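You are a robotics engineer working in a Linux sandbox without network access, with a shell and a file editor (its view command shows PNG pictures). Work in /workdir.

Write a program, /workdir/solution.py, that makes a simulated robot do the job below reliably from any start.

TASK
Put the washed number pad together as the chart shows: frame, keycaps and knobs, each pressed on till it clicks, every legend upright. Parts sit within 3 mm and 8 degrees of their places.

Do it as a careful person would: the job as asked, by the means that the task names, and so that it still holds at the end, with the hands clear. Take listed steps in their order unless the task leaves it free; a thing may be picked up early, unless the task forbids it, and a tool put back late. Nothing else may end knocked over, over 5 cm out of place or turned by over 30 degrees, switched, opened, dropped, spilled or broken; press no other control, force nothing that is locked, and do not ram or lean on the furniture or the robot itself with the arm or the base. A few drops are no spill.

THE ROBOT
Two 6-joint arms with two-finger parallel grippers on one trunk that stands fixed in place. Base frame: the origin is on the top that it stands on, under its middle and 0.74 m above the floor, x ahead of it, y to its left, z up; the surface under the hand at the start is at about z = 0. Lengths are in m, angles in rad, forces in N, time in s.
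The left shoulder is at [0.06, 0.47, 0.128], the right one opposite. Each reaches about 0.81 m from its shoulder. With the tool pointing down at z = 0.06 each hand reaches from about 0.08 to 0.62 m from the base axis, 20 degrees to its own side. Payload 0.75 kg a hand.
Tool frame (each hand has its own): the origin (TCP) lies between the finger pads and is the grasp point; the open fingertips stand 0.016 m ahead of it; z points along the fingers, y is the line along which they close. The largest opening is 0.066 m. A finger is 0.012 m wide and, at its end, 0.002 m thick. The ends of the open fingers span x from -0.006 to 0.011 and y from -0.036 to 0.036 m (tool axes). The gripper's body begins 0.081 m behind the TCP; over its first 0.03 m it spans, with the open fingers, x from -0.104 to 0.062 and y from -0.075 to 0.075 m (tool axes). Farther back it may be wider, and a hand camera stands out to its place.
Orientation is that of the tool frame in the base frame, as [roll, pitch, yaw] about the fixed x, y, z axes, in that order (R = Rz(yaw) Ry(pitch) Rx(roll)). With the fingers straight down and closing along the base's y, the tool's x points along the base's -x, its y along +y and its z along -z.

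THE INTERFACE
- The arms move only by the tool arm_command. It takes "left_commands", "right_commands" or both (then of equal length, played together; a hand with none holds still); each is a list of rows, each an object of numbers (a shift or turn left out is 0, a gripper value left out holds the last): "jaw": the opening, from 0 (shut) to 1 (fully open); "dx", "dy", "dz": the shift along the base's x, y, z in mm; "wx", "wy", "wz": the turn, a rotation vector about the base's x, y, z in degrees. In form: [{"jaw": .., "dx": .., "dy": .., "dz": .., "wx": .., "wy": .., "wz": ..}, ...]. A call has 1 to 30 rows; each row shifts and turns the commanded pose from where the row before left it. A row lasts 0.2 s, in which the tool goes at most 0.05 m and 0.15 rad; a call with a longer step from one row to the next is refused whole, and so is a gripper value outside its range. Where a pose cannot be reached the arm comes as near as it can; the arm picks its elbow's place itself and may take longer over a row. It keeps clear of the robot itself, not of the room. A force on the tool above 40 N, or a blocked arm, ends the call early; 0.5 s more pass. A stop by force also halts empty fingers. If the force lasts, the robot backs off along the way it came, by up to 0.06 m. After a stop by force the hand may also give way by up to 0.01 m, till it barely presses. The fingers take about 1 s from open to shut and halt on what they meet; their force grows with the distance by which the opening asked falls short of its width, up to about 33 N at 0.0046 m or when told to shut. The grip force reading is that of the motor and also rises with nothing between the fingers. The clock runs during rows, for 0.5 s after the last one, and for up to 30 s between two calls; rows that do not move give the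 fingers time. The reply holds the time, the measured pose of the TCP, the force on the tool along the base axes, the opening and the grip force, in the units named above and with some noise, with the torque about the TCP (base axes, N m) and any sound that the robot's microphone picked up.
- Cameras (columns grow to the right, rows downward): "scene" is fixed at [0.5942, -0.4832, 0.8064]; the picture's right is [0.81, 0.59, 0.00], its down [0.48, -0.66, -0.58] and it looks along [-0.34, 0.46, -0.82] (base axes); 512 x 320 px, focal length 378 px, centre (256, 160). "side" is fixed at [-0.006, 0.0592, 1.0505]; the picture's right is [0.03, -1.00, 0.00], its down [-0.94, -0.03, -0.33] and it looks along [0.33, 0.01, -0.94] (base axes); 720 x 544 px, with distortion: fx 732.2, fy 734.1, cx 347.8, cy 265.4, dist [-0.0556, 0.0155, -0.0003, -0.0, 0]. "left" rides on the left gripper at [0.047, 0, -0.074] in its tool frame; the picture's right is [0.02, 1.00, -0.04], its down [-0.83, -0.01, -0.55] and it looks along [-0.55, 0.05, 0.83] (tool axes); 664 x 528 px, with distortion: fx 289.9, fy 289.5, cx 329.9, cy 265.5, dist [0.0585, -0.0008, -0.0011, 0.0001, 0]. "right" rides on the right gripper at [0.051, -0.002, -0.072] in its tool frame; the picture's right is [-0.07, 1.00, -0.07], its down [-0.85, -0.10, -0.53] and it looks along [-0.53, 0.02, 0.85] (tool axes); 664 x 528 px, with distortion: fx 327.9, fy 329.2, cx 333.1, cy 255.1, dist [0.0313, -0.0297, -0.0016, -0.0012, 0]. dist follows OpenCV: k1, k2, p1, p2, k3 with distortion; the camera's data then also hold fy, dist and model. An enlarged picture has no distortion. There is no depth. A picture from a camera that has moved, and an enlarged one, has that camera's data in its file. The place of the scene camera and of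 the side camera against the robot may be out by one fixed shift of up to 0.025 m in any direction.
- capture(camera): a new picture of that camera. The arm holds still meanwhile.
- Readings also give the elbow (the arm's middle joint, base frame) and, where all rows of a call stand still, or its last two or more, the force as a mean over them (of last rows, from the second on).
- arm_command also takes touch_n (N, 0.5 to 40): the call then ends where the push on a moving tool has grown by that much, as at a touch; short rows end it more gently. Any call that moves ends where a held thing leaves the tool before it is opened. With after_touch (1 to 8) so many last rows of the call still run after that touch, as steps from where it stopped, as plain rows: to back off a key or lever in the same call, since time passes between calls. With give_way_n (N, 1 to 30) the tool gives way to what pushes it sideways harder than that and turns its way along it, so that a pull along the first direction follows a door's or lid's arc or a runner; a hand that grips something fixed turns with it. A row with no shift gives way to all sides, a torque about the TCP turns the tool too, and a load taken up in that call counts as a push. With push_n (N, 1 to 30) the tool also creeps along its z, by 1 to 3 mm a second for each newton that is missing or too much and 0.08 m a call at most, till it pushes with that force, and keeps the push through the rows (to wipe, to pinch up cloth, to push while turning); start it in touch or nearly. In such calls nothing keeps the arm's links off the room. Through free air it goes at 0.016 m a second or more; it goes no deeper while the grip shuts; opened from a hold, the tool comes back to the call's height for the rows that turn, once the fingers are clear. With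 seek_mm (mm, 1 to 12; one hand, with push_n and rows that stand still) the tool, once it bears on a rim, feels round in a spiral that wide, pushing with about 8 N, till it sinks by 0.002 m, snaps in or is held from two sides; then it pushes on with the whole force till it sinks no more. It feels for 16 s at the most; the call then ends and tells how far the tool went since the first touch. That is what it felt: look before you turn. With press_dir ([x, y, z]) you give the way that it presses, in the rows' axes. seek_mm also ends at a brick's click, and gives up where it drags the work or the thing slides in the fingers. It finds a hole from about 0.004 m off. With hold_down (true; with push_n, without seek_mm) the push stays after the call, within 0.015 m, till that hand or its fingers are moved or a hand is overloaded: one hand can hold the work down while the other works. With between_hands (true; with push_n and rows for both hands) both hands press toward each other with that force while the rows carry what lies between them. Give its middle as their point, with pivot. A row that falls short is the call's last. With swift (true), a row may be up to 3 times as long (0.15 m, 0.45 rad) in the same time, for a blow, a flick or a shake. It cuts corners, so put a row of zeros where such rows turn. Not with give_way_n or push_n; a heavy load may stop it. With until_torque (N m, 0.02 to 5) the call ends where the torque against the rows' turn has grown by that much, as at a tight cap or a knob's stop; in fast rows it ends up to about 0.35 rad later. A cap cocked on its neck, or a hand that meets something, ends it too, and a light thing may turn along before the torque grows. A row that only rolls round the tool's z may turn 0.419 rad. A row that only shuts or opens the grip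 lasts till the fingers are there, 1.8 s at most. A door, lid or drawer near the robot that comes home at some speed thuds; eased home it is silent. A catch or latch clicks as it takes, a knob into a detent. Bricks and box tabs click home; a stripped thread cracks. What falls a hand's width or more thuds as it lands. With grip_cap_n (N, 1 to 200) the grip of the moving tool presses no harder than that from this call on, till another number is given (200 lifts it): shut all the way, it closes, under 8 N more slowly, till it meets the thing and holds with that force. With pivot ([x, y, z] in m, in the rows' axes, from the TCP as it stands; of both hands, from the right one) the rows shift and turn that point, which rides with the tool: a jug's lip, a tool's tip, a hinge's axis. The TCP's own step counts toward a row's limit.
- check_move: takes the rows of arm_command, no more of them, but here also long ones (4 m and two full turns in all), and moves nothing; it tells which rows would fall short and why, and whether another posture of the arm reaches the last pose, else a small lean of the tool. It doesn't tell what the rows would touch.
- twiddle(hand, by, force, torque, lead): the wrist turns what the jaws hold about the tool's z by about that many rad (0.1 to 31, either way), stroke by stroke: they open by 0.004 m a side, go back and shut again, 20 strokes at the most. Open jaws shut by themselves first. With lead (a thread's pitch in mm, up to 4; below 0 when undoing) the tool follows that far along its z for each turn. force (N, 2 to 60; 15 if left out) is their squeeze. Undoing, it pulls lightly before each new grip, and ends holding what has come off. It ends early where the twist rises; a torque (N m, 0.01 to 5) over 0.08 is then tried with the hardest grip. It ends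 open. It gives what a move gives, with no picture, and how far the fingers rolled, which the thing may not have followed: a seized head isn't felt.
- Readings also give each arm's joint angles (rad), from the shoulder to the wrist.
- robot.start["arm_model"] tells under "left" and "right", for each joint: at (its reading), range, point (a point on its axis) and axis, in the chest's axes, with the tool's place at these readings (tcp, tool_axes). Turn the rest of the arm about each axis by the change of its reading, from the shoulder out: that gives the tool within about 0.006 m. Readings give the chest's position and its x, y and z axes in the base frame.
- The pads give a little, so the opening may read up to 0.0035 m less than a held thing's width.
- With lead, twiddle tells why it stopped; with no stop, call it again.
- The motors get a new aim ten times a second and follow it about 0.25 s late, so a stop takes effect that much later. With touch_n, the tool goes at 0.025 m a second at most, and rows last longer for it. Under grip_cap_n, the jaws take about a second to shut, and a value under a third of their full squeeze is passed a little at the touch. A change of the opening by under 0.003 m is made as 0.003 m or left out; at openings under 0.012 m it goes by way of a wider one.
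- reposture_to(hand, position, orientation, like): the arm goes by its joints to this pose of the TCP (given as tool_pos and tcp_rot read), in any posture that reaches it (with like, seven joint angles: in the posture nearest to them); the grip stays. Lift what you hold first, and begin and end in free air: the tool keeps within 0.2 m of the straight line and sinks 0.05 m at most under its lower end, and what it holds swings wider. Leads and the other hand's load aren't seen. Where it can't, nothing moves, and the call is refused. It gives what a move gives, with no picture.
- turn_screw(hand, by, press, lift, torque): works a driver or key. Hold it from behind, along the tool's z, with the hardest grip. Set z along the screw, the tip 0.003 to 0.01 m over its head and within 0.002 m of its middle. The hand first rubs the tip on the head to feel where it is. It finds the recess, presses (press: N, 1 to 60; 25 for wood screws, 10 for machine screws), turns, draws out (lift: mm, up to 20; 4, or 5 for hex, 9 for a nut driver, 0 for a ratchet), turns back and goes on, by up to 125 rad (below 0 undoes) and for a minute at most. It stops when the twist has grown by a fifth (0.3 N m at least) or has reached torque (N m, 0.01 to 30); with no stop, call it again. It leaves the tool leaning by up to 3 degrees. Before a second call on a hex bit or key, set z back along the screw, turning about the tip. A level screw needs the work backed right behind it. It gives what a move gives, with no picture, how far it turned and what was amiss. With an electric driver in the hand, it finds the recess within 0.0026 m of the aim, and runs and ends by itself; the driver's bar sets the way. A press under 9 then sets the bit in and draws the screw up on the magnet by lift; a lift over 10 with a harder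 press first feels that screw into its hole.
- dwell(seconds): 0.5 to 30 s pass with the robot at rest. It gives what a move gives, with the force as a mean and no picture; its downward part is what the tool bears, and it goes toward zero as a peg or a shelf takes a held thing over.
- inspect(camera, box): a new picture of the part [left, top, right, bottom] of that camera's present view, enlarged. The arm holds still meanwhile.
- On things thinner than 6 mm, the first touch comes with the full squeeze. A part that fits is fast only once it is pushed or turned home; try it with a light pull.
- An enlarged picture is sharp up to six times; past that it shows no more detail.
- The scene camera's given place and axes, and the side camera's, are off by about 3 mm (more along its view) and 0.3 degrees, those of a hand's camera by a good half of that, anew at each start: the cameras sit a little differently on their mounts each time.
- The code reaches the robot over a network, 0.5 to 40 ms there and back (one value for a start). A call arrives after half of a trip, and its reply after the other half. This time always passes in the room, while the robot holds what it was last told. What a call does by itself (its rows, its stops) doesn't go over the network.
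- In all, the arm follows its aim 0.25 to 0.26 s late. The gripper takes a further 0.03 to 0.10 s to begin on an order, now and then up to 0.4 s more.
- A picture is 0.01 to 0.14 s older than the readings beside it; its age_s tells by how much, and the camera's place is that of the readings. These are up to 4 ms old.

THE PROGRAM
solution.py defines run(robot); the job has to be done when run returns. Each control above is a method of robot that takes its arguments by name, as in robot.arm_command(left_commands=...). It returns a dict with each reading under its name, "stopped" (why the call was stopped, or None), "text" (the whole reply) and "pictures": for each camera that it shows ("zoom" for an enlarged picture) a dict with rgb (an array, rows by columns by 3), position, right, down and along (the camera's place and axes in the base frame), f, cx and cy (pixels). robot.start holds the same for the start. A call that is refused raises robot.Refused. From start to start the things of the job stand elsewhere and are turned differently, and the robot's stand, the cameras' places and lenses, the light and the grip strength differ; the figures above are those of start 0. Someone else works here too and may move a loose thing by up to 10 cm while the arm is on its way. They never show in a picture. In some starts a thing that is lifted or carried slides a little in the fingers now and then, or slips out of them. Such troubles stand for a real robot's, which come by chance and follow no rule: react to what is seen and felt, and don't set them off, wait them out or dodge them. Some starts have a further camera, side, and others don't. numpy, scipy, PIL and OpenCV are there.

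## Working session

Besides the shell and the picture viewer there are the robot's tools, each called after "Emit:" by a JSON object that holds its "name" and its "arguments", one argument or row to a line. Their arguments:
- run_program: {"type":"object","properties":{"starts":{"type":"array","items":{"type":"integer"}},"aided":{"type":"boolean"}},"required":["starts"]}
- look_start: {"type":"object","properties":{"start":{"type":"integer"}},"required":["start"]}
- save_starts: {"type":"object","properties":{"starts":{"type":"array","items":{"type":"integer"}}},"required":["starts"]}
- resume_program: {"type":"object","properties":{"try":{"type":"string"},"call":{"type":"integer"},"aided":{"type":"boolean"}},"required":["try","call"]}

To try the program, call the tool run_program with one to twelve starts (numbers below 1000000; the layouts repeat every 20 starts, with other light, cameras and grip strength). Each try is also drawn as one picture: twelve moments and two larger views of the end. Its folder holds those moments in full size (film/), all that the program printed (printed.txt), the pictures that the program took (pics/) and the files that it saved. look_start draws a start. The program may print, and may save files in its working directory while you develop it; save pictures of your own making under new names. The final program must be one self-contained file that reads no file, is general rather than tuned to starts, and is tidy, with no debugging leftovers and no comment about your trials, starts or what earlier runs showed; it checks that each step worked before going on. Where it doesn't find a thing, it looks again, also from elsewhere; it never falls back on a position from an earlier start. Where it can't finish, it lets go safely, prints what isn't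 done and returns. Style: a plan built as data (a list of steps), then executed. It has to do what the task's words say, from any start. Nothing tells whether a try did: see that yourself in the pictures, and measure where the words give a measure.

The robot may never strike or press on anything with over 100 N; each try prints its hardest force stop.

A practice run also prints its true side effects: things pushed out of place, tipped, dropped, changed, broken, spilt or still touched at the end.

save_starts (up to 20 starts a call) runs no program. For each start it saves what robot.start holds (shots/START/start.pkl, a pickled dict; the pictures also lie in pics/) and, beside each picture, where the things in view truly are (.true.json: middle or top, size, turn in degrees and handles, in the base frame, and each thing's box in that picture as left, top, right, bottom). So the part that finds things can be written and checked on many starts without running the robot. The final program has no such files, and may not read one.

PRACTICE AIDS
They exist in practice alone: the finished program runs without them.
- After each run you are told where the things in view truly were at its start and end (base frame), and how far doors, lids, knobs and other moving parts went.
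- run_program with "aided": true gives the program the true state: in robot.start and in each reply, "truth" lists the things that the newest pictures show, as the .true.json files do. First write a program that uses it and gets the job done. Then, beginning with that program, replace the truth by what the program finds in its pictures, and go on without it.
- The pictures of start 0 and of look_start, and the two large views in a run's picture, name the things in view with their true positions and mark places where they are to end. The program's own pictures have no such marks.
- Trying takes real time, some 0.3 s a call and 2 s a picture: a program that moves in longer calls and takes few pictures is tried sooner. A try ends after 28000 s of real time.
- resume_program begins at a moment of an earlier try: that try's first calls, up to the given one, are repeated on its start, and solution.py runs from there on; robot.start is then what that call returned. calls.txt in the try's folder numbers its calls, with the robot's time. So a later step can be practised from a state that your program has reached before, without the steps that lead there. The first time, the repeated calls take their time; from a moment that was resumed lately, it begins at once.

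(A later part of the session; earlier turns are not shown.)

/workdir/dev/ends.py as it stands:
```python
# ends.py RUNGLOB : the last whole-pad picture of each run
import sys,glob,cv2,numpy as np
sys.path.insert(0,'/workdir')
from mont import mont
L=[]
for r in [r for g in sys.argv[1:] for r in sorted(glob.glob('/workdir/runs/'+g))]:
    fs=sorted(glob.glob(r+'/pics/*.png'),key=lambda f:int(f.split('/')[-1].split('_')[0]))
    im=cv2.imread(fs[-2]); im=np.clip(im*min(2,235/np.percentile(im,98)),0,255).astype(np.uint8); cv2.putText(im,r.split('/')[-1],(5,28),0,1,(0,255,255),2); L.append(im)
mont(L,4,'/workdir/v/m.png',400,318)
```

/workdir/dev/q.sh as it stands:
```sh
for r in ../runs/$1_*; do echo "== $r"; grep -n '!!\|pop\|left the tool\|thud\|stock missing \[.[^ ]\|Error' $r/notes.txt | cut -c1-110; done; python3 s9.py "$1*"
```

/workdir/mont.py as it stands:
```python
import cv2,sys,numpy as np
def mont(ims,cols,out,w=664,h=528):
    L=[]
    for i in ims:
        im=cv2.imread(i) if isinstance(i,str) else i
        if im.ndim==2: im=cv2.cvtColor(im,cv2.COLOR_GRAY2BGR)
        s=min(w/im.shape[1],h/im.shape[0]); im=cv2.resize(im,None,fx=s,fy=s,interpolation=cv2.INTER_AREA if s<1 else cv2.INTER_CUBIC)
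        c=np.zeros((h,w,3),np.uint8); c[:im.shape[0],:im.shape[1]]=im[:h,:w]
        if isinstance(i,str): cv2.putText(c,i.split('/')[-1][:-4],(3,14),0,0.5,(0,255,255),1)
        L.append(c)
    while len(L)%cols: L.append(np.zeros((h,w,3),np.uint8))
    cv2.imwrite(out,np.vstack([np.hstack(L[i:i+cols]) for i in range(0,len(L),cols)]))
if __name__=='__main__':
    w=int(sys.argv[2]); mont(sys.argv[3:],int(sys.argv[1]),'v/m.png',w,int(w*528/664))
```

```bash
cd /workdir; wc -l src/*; cat src/h_job.py
```

```text
  100 src/a_geom.py
   42 src/b_hand.py
  234 src/c_view.py
  302 src/d_aparts.py
  296 src/d_arm.py
   82 src/e_room.py
  120 src/f_survey.py
  249 src/g_bench.py
  453 src/h_job.py
   23 src/i_run.py
 1901 total
# ---------------------------------------------------------------- the job

class Grip:
    """A way to hold a part: `tool` is the tool's pose in the part's frame."""

    def __init__(self, part, arm, point, yaw, width, lean=0.0, roll=0.0):
        self.part, self.arm, self.width, self.lean, self.roll = part, arm, width, lean, roll
        self.rise = abs(np.sin(lean)) * part.lean_rise
        self.tool = hold(point + self.rise * UP, yaw, lean, roll)
        self.take_cost = self.seat_cost = np.inf
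        self.seat_turn, self.taken_at = 0.0, part.pose

    def height(self):
        """How high on the part the fingers end."""
        return act(self.tool, TIP)[2] - self.rise

    def fingers(self, T, spare):
        half = self.width / 2 + spare
        return act(T @ self.tool, [TIP + [x, y, 0] for y in (-half, half) for x in (-6 * MM, 6 * MM)])


class Job(Bench):
    LEANS = np.array([0, 10, -10, 18, -18, 26, -26, 35, -35, 45, -45]) * DEG
    ROLL = 5 * DEG
    TRIES = 8

    def __init__(self, robot):
        super().__init__(robot)
        self.random, self.held = np.random.default_rng(0), None

    # -------- choosing how to hold a part

    def strain(self, arm, T):
        """How awkward it is to work at T; infinite where it can't be done."""
        q = arm.ik(T)
        if not (arm.reaches(q) and arm.reaches(arm.ik(hover(T)), 0.8)):
            return np.inf
        furniture, body, _ = self.room.clearances(arm, q)
        if min(furniture, act(T, BODY)[:, 2].min() - self.room.table) < 6 * MM or body < -15 * MM:
            return np.inf
        return max(0, 0.03 - furniture) / 0.008 + max(0, 0.03 - body) / 0.012 + max(0, 0.6 - q[2]) * 4

    def effort(self, grip, at):
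        """How awkward a grip is with the part standing on the table at that pose."""
        T = at @ grip.tool
        if self.room.from_pad(act(T, BODY)).min() < 0:
            return np.inf
        crowded = self.room_round(grip.fingers(at, 7 * MM), grip.part) < 2.5 * MM
        return self.strain(grip.arm, T) + 3 * crowded + 2 * (self.room.from_pad(act(T, HAND)).min() < 0)

    def can_reach(self, arm, T, spare=0.0):
        """Near its own body, the robot has the last word."""
        if self.room.clearances(arm, arm.ik(T))[1] > 0.04:
            return True
        self.use(arm)
        nearer = shift(*-spare * unit(arm.from_body(T))) @ T
        return self.room.route(arm, hover(T), then=[nearer, shift(z=-4 * MM) @ nearer]) is not None

    def grips(self, part, skews=(0,)):
        """All ways to hold a part. Where a finger goes between two caps, the hand rolls away from the other one."""
        grips = []
        for point, yaw, width, cost in part.grips():
            tips = Grip(part, None, point, yaw, width).fingers(part.seat(self.room.pad, part.rests), 4 * MM)
            tight = [int(part.name in KEYS and self.room_round(tip, part, KEYS) < 0) for tip in tips.reshape(2, 2, 3)]
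            for arm, lean, skew in itertools.product(self.arms, self.LEANS, skews):
                grips.append(Grip(part, arm, point, yaw + skew * DEG, width, lean, (tight[1] - tight[0]) * self.ROLL))
                self.rate(grips[-1], skew, cost + 1.2 * sum(tight) ** 3)
        return grips

    def rate(self, grip, skew, cost):
        """Notes how awkward a grip is where the part stands, and at its seat."""
        part, arm, pad = grip.part, grip.arm, self.room.pad
        grip.take_cost = self.effort(grip, part.pose) + abs(grip.lean) / (25 * DEG) + abs(skew) / 15
        for turn in () if skew else part.turns:
            T = part.seat(pad, part.rests) @ pose(rz(turn)) @ grip.tool
            in_view = act(inv(pad) @ T, [0.035, 0, 0.016]) - [0, 0.012, 0]
            total = self.strain(arm, T) + cost + abs(grip.lean) / (10 * DEG) + norm(in_view[:2]) / 0.06
            if total < grip.seat_cost:
                grip.seat_cost, grip.seat_turn = total, turn

    def seat_tool(self, part, grip, z):
        return part.seat(self.room.pad, z) @ pose(rz(grip.seat_turn)) @ grip.tool

    def choose(self, part):
        """The grip to take a part with, and the pose to lay it down at first, if it can't go straight to its seat."""
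        def first(grips, cost, *places):
            ranked = sorted((grip for grip in grips if cost(grip) < np.inf), key=lambda g: cost(g) + self.doubt(part))
            return next((grip for spare in (8 * MM, 0) for grip in ranked[:40]
                         if all(self.can_reach(grip.arm, place(grip), spare) for place in places)), None)

        def takes(grip):
            return part.pose @ grip.tool

        def seats(grip):
            return self.seat_tool(part, grip, part.home)

        grips = self.grips(part)
        direct = first(grips, lambda grip: grip.take_cost + grip.seat_cost, takes, seats)
        best = min(grip.take_cost for grip in grips) + min(grip.seat_cost for grip in grips)
        if direct and direct.take_cost + direct.seat_cost < best + 3:
            return direct, None
        taking = (first(grips, lambda grip: grip.take_cost, takes)
                  or first(self.grips(part, (15, -15, 30, -30, 45)), lambda grip: grip.take_cost, takes))
        spot = self.free_spot(part, taking, sorted(grips, key=lambda grip: grip.seat_cost)[:4]) if taking else None
        if spot is not None:
            return taking, spot
        if direct:
            return direct, None
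        raise Trouble(f"no arm can bring {part.name} to its place")

    def doubt(self, part):
        """A random cost that grows with each failure, so that a retry goes about it differently."""
        return self.random.uniform(0, 0.7 * part.failures)

    def free_spot(self, part, grip, next_grips=()):
        """A clear pose on the table where this grip can leave the part and one of the next grips can take it."""
        room, found = self.room, []
        others = np.vstack([act(other.pose, other.corners()) for other in self.loose()
                            if other is not part and other.pose is not None] + [room.pad[:3, 3], *self.unknown])
        for x, y, yaw in np.ndindex(17, 29, 12):
            T = pose(rz(yaw * 30 * DEG), [0.1 + 0.02 * x, 0.02 * y - 0.28, room.table])
            outline = np.vstack([act(T, part.corners()), grip.fingers(T, 0.01)])
            free = min(part.distance(T, others).min(), room.from_pad(outline).min() - 0.005,
                       room.from_chart(outline).min() - 0.02, room.from_robot(grip.arm, outline).min() - 0.02)
            if free > 6 * MM:
                stretch = max(norm((act(T @ g.tool, TIP) - g.arm.shoulder)[:2]) for g in (grip, *next_grips[:1]))
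                found.append((max(0, 0.03 - free) / 0.008 + max(0, stretch - 0.5) / 0.03
                              + norm(T[:3, 3] - part.pose[:3, 3]) / 0.3, T))
        best = (np.inf, None)
        for cost, T in sorted(found, key=lambda item: item[0])[:1200]:
            if cost < best[0]:
                cost += self.effort(grip, T)
                cost += min([self.effort(g, T) + g.seat_cost - next_grips[0].seat_cost for g in next_grips], default=0)
                best = min(best, (cost, T), key=lambda item: item[0])
        return best[1]

    # -------- handling a part

    def see(self, arm, part, radius, turn, held=False):
        """Measures a part near where it should be. Tells whether it was there."""
        view = arm.look(act(part.pose, ring(part.radius() + radius, part.height / 2)), SQUEEZE * held)
        T = part.measure(view, part.pose, radius, turn, 1 - UP if held else UP / 2)
        part.pose = part.pose if T is None else T
        return T is not None

    def see_in_hand(self, part, grip):
        arm = grip.arm
        expected = part.pose = arm.tool() @ inv(grip.tool)
        if arm.gap() < grip.width / 3 or not self.see(arm, part, 6 * MM, 8, True):
            raise Trouble(f"{part.name} isn't in the hand as it should be")
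        grip.tool = inv(part.pose) @ arm.tool()
        if abs(yaw_of(inv(expected) @ part.pose)) > 45 * DEG:
            raise Trouble(f"{part.name} is turned otherwise than it seemed")

    def take(self, part, grip):
        arm, expected = grip.arm, part.pose
        self.use(arm)
        self.move(arm, hover(expected @ grip.tool), grip.width + 14 * MM)
        if not self.see(arm, part, 12 * MM, 10):
            if not (self.peer(arm, expected[:3, 3], 0.15 + part.radius()) and self.see(arm, part, 0.04, 15)):
                part.pose = None
            raise Trouble(f"{part.name} isn't where it was")
        if abs(yaw_of(inv(expected) @ part.pose)) > 15 * DEG:
            raise Trouble(f"{part.name} is turned otherwise than it seemed")
        planned, height, T = grip.tool, grip.height(), shift(z=0.3 * MM) @ level(part.pose) @ grip.tool
        arm.line(above(T))
        arm.line(shift(z=MM) @ T)
        deepest = -0.5 * MM if grip.roll else -1.2 * MM  # a finger that is too low wedges between two caps
        for attempt in range(5):
            if attempt:
                arm.open_to(grip.width + 5 * MM)
                self.held, T = None, level(part.pose) @ planned
            self.close_on(part, grip, T)
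            if deepest < (grip.height() - height) / (1 + 0.2 * attempt) < 0.7 * MM:
                break
        arm.withdraw(T)

    def close_on(self, part, grip, T):
        arm = grip.arm
        arm.settle(T, 0.9 * MM, 0.6 * MM, tries=5)
        if arm.miss(T)[2] < -3 * MM:
            raise Trouble(f"the fingers don't get down beside {part.name}")
        arm.open_to(0)
        if arm.gap() < grip.width / 3:
            raise Trouble(f"the fingers missed {part.name}")
        self.held, grip.tool = grip, inv(level(part.pose)) @ arm.tool()
        self.see_in_hand(part, grip)

    def carry(self, part, grip, T):
        self.move(grip.arm, hover(T), load=[act(inv(grip.tool), part.corners())])

    def let_go(self, grip):
        """Opens just enough and lifts gently. A finger between two caps is rolled clear, and rocked if it sticks."""
        arm, T = grip.arm, grip.arm.tool()
        free_side = np.array([0, -np.sign(grip.roll), 0])
        pivot = TIP + free_side * grip.width / 2

        def swung(rock):
            return T @ pose(rot([-1.4 * grip.roll, rock, 0]), pivot + 0.8 * MM * free_side) @ shift(*-pivot)

        arm.open_to(max(arm.gap() + SQUEEZE + 1.2 * MM, 12.2 * MM))
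        self.held = None
        if grip.roll:
            arm.line(swung(0))
        for rock in np.array([0, 6, -6, 8, -8]) * DEG:
            arm.line(shift(z=6 * MM) @ swung(rock))
            if arm.miss(swung(rock))[2] < -3 * MM:
                break
        arm.withdraw(swung(0), grip.width + 18 * MM)

    def lay_down(self, part, grip, spot):
        self.carry(part, grip, spot @ grip.tool)
        grip.arm.line(shift(z=5 * MM) @ spot @ grip.tool)
        grip.arm.press(spot @ grip.tool, 2)
        self.let_go(grip)
        part.pose = spot
        if not self.see(grip.arm, part, 12 * MM, 45):
            part.pose = None

    def turn_up(self, toppled):
        """Takes a toppled part with the hand leaning one way, and lays it down leaning the other. Returns where.

        Where no arm can lean so, it only moves the part to where one can.
        """
        grips = [Grip(toppled, arm, point, yaw, width, lean) for point, yaw, width, _ in toppled.grips()
                 for arm in self.arms for lean in self.LEANS]
        turning = [grip for grip in grips if grip.tool[0, 2] < -0.5]
        for grip in grips:
            self.rate(grip, 0, 0)
            grip.seat_cost = 0.0
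        for grip in sorted(grips, key=lambda grip: grip.take_cost - 5 * (grip in turning) + self.doubt(toppled)):
            if grip.take_cost < np.inf and self.can_reach(grip.arm, toppled.pose @ grip.tool):
                self.take(toppled, grip)
                if grip in turning:
                    grip.tool = toppled.tipped_back(72 * DEG) @ grip.tool
                spot = self.free_spot(toppled, grip, () if grip in turning else turning)
                if spot is not None:
                    self.lay_down(toppled, grip, spot)
                    return spot
                break
        raise Trouble(f"no arm can turn {toppled.name} upright")

    def line_up(self, part, grip, scatter):
        """Brings the held part right over its seat. Tells whether the pad was where it should be."""
        arm, aside = grip.arm, shift(*self.random.uniform(-scatter, scatter, 2))
        self.carry(part, grip, self.seat_tool(part, grip, 2 * MM))
        for looks_at, settles_at in [(None, None), *part.approach]:
            if looks_at:
                arm.line(self.seat_tool(part, grip, looks_at))
                arm.settle(self.seat_tool(part, grip, looks_at), 1.8 * MM, 3 * MM, tries=3)
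            self.see_in_hand(part, grip)
            if not self.see_pad(arm, part):
                return False
            if settles_at:
                arm.settle(aside @ self.seat_tool(part, grip, settles_at), 0.5 * MM, 1.2 * MM, inv(grip.tool)[:3, 3])
        return True

    def set_on_seat(self, part, grip):
        """Pushes the held part onto its seat. It lets go only after a click, or where the part is seen to sit on it."""
        arm, snaps = grip.arm, grip.arm.snaps
        for attempt in range(6):
            if not self.line_up(part, grip, 0.2 * MM * attempt):
                arm.withdraw(arm.tool())
                self.search_pad(arm)
                continue
            T, lowest = self.seat_tool(part, grip, part.rests - part.travel), arm.tool()[2, 3]
            if arm.snaps == snaps and norm(arm.miss(T, inv(grip.tool)[:3, 3])[:2]) < 2 * MM:
                lowest = arm.press(T, part.push, part.leeway)
            part.seated = part.fast = arm.snaps > snaps
            sunk = lowest < T[2, 3] + part.leeway
            if part.fast or (sunk and (attempt >= 2 or not part.clicks_in_hand)):
                if part.travel:  # with the key down, an opening finger would jam against the frame or the next cap
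                    rise = lowest + (0.8 if part.fast else 0.55) * part.travel - arm.tool()[2, 3]
                    arm.settle(shift(z=rise) @ arm.tool(), 1.2 * MM, 1 * MM, tries=3)
                if part.fast or not part.clicks_in_hand or self.sits_in_hand(part, grip):
                    self.let_go(grip)
                    return self.look_over(arm, part)
            arm.withdraw(T)
        raise Trouble(f"{part.name} doesn't go onto its seat")

    def sits_in_hand(self, part, grip):
        self.see_in_hand(part, grip)
        return self.see_pad(grip.arm, part) and self.on_seat(part, part.pose, 0.9 * MM, 0.7 * MM)

    def look_over(self, arm, part):
        """Checks that a part sits on its seat, the right way round."""
        if not (self.sits(arm, part) or self.look_again(arm, part)):
            part.pose, part.seated, part.fast = None, False, False
            raise Trouble(f"{part.name} isn't on its seat")

    def look_again(self, arm, part):
        self.search_pad(arm)
        return any(self.peer(arm, act(self.room.pad, part.place()), 0.1 + 1.5 * part.radius(), yaw * DEG)
                   and self.sits(arm, part) for yaw in (0, 120))

    def sits(self, arm, part):
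        part.pose = self.room.pad @ shift(*part.place())
        if not self.see_pad(arm, part, 12 * MM):
            return False
        part.pose = self.room.pad @ shift(*part.place())
        seen = self.see(arm, part, 6 * MM, 10)
        part.seated = seen and self.on_seat(part, part.pose, 1.6 * MM, part.leeway + 0.5 * MM)
        return part.seated

    def on_seat(self, part, T, sideways, height):
        off = inv(part.seat(self.room.pad, part.rests)) @ T
        upright = len(part.turns) > 1 or abs(yaw_of(off)) < 8 * DEG
        return upright and norm(off[:2, 3]) < sideways and off[2, 3] < height

    def press_on(self, part):
        """Presses on a seated part with the fingertips, harder and harder. Tells whether it clicked."""
        def tool(z):
            return part.seat(self.room.pad, z) @ on_part

        options = []
        for arm in self.arms:
            for point, yaw, gap, cost in part.presses():
                for lean in self.LEANS:
                    on_part = hold(point - rz(yaw) @ rot([0, lean, 0]) @ [np.sign(lean) * 6 * MM, 0, 0], yaw, lean)
                    turn = norm(arm.ik(tool(part.rests)) - arm.joints())
                    total = cost + self.strain(arm, tool(part.home)) + abs(lean) / (10 * DEG) + turn / 3
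                    options += [(total + self.doubt(part), arm, on_part, gap)] if total < np.inf else []
        for _, arm, on_part, gap in sorted(options, key=lambda option: option[0]):
            if self.can_reach(arm, tool(part.home - part.travel)):
                break
        else:
            raise Trouble(f"no arm can press on {part.name}")
        self.use(arm)
        self.move(arm, hover(tool(part.rests)), gap)
        if not self.see_pad(arm):
            self.search_pad(arm)
            raise Trouble("the pad wasn't where it should be")
        snaps = arm.snaps
        arm.line(tool(part.rests + 5 * MM))
        arm.settle(tool(part.rests + 3 * MM), 1.2 * MM, 2 * MM, tries=4)
        arm.press(tool(part.rests - part.travel), 34, part.leeway + 2 * MM)
        arm.withdraw(tool(part.home), max(gap, 40 * MM))
        part.fast |= arm.snaps > snaps
        self.look_over(arm, part)
        return arm.snaps > snaps

    def mend(self, arm):
        """A pop tells that a part has come loose: presses on those nearest to it till one clicks again."""
        place = arm.pops.pop()
        suspects = sorted(self.seated(), key=lambda part: part.distance(part.pose, place))[:5]
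        for part in suspects:
            self.look_over(arm, part)
        for part in suspects:
            if self.press_on(part):
                return

    def recover(self):
        """Lays down what is still held, and gets the hands into free air."""
        grip = self.held
        if grip and grip.part.fast:
            self.let_go(grip)
        for arm in set(self.arms) - self.parked:
            if not arm.pinned or act(arm.tool(), TIP)[2] < self.room.table + 0.05:
                arm.withdraw(arm.tool())
        if self.held and grip.arm.gap() < grip.width / 3:
            self.held, grip.part.pose, grip.part.lost_at = None, None, act(grip.arm.tool(), TIP)
        elif self.held:
            spot = self.free_spot(grip.part, grip)
            self.lay_down(grip.part, grip, grip.taken_at if spot is None else spot)

    def search(self, part):
        """Looks for a part all over the table. If it doesn't stand there, it may have fallen over."""
        for aside in (0.24, 0.15):
            self.take_stock(self.overview(aside))
            self.unknown.sort(key=lambda place: norm(place - part.lost_at))
            guesses = [shift(*place) for place in self.unknown[:8]]
            for _ in range(7):
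                toppled = part.pose is None and self.examine(part, guesses)
                if not toppled:
                    break
                guesses = [self.turn_up(toppled)]
            if part.pose is not None:
                return
        if not self.look_again(self.nearest(self.room.pad[:3, 3]), part):
            part.pose, part.failures = None, part.failures + 3
            raise Trouble(f"{part.name} isn't to be seen")

    # -------- the steps

    def advance(self, part):
        """Does the next thing that a part needs, by the state that it was last seen in."""
        if part.pose is None:
            self.search(part)
        elif part.seated:
            if not self.press_on(part):
                raise Trouble(f"{part.name} didn't click")
        else:
            grip, spot = self.choose(part)
            self.take(part, grip)
            if spot is None:
                self.set_on_seat(part, grip)
            else:
                self.lay_down(part, grip, spot)

    def mount(self, name):
        part, upset = self.parts[name], False
        for _ in range(2 * self.TRIES):
            try:
                if upset:
                    self.recover()
                upset = False
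                for arm in self.arms:
                    while arm.pops:
                        self.mend(arm)
                if part.fast or part.failures >= self.TRIES:
                    return
                self.advance(part)
            except SETBACKS as setback:
                print(setback)
                part.failures, upset = part.failures + 1, True

    def check(self, names):
        """Looks at these parts once more from above, and tries again with any that isn't fast in its place."""
        arm = self.nearest(self.room.pad[:3, 3])
        self.search_pad(arm)
        for part in (self.parts[name] for name in names):
            if part.fast and not (self.sits(arm, part) or self.look_again(arm, part)):
                part.pose, part.fast = None, False
        for name in names:
            self.parts[name].failures = 0
            self.mount(name)

    def require(self, name):
        if not self.parts[name].fast:
            raise Trouble(f"the rest can't go on before the {name}")

    def carry_out(self, step, *arguments):
        """Does a step of the plan; after a setback, once more."""
        try:
            getattr(self, step)(*arguments)
        except SETBACKS:
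            self.recover()
            getattr(self, step)(*arguments)

    def finish(self):
        """Leaves the hands empty and clear, and tells what isn't done."""
        for _ in range(3):
            try:
                self.recover()
                for arm in self.arms:
                    self.park(arm)
                break
            except SETBACKS as setback:
                print(setback)
        undone = [name for name in ("frame", *KEYS, *SHAFTS) if name not in self.parts or not self.parts[name].fast]
        print("Not done: " + ", ".join(undone) if undone else "The number pad is together.")
```

```bash
cd /workdir/dev; python3 ends.py '032*'; bash q.sh 032 | head -150
```

```text
== ../runs/032_start53
707:[1041] !! The number pad is together.
== ../runs/032_start54
262:[518] !! x isn't in the hand as it should be
392:[709] !! 8 isn't on its seat
393:[772] stock missing ['8'] s 1.00 unknown [12.0 196.0] [0.2 375.1] [48.5 369.8] [110.6 368.6] [114.7 -573.2
411:[860] stock missing ['8'] s 1.00 unknown [48.1 243.1] [106.7 607.3] [212.8 -564.8] [312.1 -563.4] [55.0 37
421:[874] !! the left arm stopped: stopped in row 4 (left hand): the force on the tool passed its limit at 40 
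422:[941] stock missing ['8'] s 1.00 unknown [0.5 376.4] [50.4 368.9] [111.0 368.5] [115.0 -573.6]
436:[1025] stock missing ['8'] s 1.00 unknown [50.3 244.1] [107.5 611.6] [208.0 -565.1] [58.0 371.6] [19.0 559
446:[1039] !! the left arm stopped: stopped in row 4 (left hand): the force on the tool passed its limit at 40
447:[1106] stock missing ['8'] s 1.00 unknown [103.7 367.5] [114.1 -573.4]
453:[1182] stock missing ['8'] s 1.00 unknown [47.2 242.8] [105.2 610.4] [212.4 -565.1] [57.1 371.5] [17.1 561
488:[1227] !! 8 isn't to be seen
489:[1289] stock missing ['8'] s 1.00 unknown [-0.9 376.3] [49.6 369.2] [86.0 615.0] [114.7 -573.2] [112.0 366
507:[1378] stock missing ['8'] s 1.00 unknown [50.1 244.1] [104.8 606.6] [210.3 -565.2] [55.4 372.0] [118.0 -5
517:[1392] !! the left arm stopped: stopped in row 4 (left hand): the force on the tool passed its limit at 40
548:[1448] !! the left arm stopped: stopped in row 4 (left hand): the force on the tool passed its limit at 40
567:[1502] !! the left arm stopped: stopped in row 3 (left hand): the force on the tool passed its limit at 40
586:[1560] !! the left arm stopped: stopped in row 4 (left hand): the force on the tool passed its limit at 48
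610:[1622] !! the left arm stopped: stopped in row 4 (left hand): the force on the tool passed its limit at 40
629:[1678] !! the left arm stopped: stopped in row 3 (left hand): the force on the tool passed its limit at 48
656:[1756] !! the left arm stopped: stopped in row 3 (left hand): the force on the tool passed its limit at 40
675:[1811] !! the left arm stopped: stopped in row 3 (left hand): the force on the tool passed its limit at 41
698:[1883] !! 9 isn't in the hand as it should be
1284:[2897] stock missing ['8'] s 1.00 unknown [86.8 153.1] [101.8 368.6]
1294:[2973] stock missing ['8'] s 1.00 unknown [103.5 611.3] [210.0 -565.9] [55.0 371.2] [17.9 565.1] [234.0 -
1336:[3018] !! no arm can turn 8 upright
1337:[3081] stock missing ['8', 'left knob', 'right knob'] s 1.00 unknown [125.0 167.8] [195.9 51.1] [335.7 37
1371:[3124] !! no arm can turn 8 upright
1372:[3187] stock missing ['8'] s 1.00 unknown [85.9 152.7] [51.0 366.0] [111.9 368.8] [114.0 -574.0]
1394:[3214] !! no arm can turn 8 upright
1395:[3276] stock missing ['8'] s 1.00 unknown [88.4 153.9] [0.4 374.9] [55.7 368.5]
1421:[3302] !! no arm can turn 8 upright
1422:[3365] stock missing ['8'] s 1.00 unknown [87.2 153.4] [0.6 375.3] [59.4 368.4] [115.0 -573.6]
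1436:[3449] stock missing ['8'] s 1.00 unknown [54.3 253.1] [105.0 609.1] [207.8 -566.0] [312.3 -563.2] [56.7 
1446:[3463] !! the left arm stopped: stopped in row 4 (left hand): the force on the tool passed its limit at 4
1447:[3530] stock missing ['8'] s 1.00 unknown [87.6 153.2] [99.0 365.0] [95.5 615.6] [114.7 -573.2]
1461:[3615] stock missing ['8'] s 1.00 unknown [207.3 -565.4] [58.1 371.7] [22.0 557.0] [107.4 607.1] [338.0 -
1467:[3626] !! the left arm stopped: stopped in row 4 (left hand): the force on the tool passed its limit at 4
1468:[3693] stock missing ['8'] s 1.00 unknown [86.4 152.9] [105.4 369.6] [114.7 -573.2]
1478:[3773] stock missing ['8'] s 1.00 unknown [210.3 -564.9] [316.9 -562.5] [56.5 371.8] [110.3 609.4] [231.8
1594:[3935] !! 9 doesn't go onto its seat
1790:[4185] !! The number pad is together.
== ../runs/032_start55
702:[1036] !! The number pad is together.
== ../runs/032_start56
3:[156] stock missing ['8'] s 0.95 unknown [73.0 -555.5] [238.5 605.7] [59.6 372.9] [9.1 78.8] [9.5 102.7] [82
101:[331] !! the right arm stopped: stopped in row 4 (right hand): the force on the tool passed its limit at 4
877:[1539] !! The number pad is together.
== ../runs/032_start61
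51:[214] !! Num isn't where it was
713:[1138] !! The number pad is together.
== ../runs/032_start63
904:[1431] !! The number pad is together.
== ../runs/032_start65
849:[1385] !! The number pad is together.
== ../runs/032_start77
337:[618] !! 2 isn't where it was
729:[1148] !! The number pad is together.
032 53 - |r-18 h5.2/r-0:19S@-1.2 h4.8/r-0:4@-1.1* T6.8
032 54 8 |r0 |l0 h4.7/r3:19S@1.4 h4.7/r3:19S@1.1 h4.7/r2:24S@0.7 T8.0 !! !! !! !! !!
032 54 5 |r0 |l0 h3.7/r0:9@2.5 h4.0/r0:24S@0.4 h4.5/r3:9@2.1 h4.5/r3:24S@1.4 T7.7 T6.8 top:14@-0.1* T5.6
032 54 2 |l0 h4.9/r1:24S@0.6 h4.9/r1:24S@0.6 h5.1/r2:24S@0.5 T7.2 T6.7 top:9@-0.0* T5.4
032 54 0 |l18 |l0 h3.7/r1:9@1.9 h3.7/r1:24@-1.0* T5.3
032 54 Del |l0 h5.5/r2:24S@-1.2 h5.6/r2:29@-0.7 h5.7/r2:29@-0.6 T5.5 T6.7 top:4@0.2* T5.8
032 54 9 |l0 h5.2/r7:9@3.6 h5.2/r6:9@2.9 h5.3/r6:9@3.3 h5.2/r6:9@3.3 h5.2/r6:9@2.2 h5.2/r6:9@2.4 !! |l0 h3.5/r-0:9@2.0 h3.4/r-0:9@2.0 h3.5/r-0:9@1.8 h3.5/r-0:9@1.5 h3.5/r-0:9@1.7 h3.5/r-0:24S@0.7 T7.6 T6.8 top:14@0.2* T4.6
032 55 8 |l0 h3.8/r-5:24S@0.5 h3.7/r-5:29@-0.2 h3.5/r-4:14@-1.3* T5.4
032 63 8 |l0 |r0 h3.7/r-5:9@2.3 h3.6/r-5:19@-1.2* T4.5
032 63 - |l0 |r0 h2.0/r-1:29@0.0 h1.7/r-1:29@0.0 h2.0/r-1:24S@-1.1 T5.8 T6.7 top:4@0.7* T5.5
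032 65 - |r0 h1.0/r1:19S@-0.1 h1.1/r1:24S@-0.6 h1.1/r1:24S@-0.6 T5.4 T6.6 top:None@-0.6* T5.2
032 77 7 |r0 h3.8/r-0:29@0.9 h3.8/r0:14@-2.1* T5.3
032 77 2 |r0 !! |r0 h4.2/r-4:9@2.5 h4.3/r-4:19@-1.1* T5.6
032 77 Del |r0 h3.7/r-5:24S@-1.6 h3.8/r-5:4@-1.3* T5.5
```

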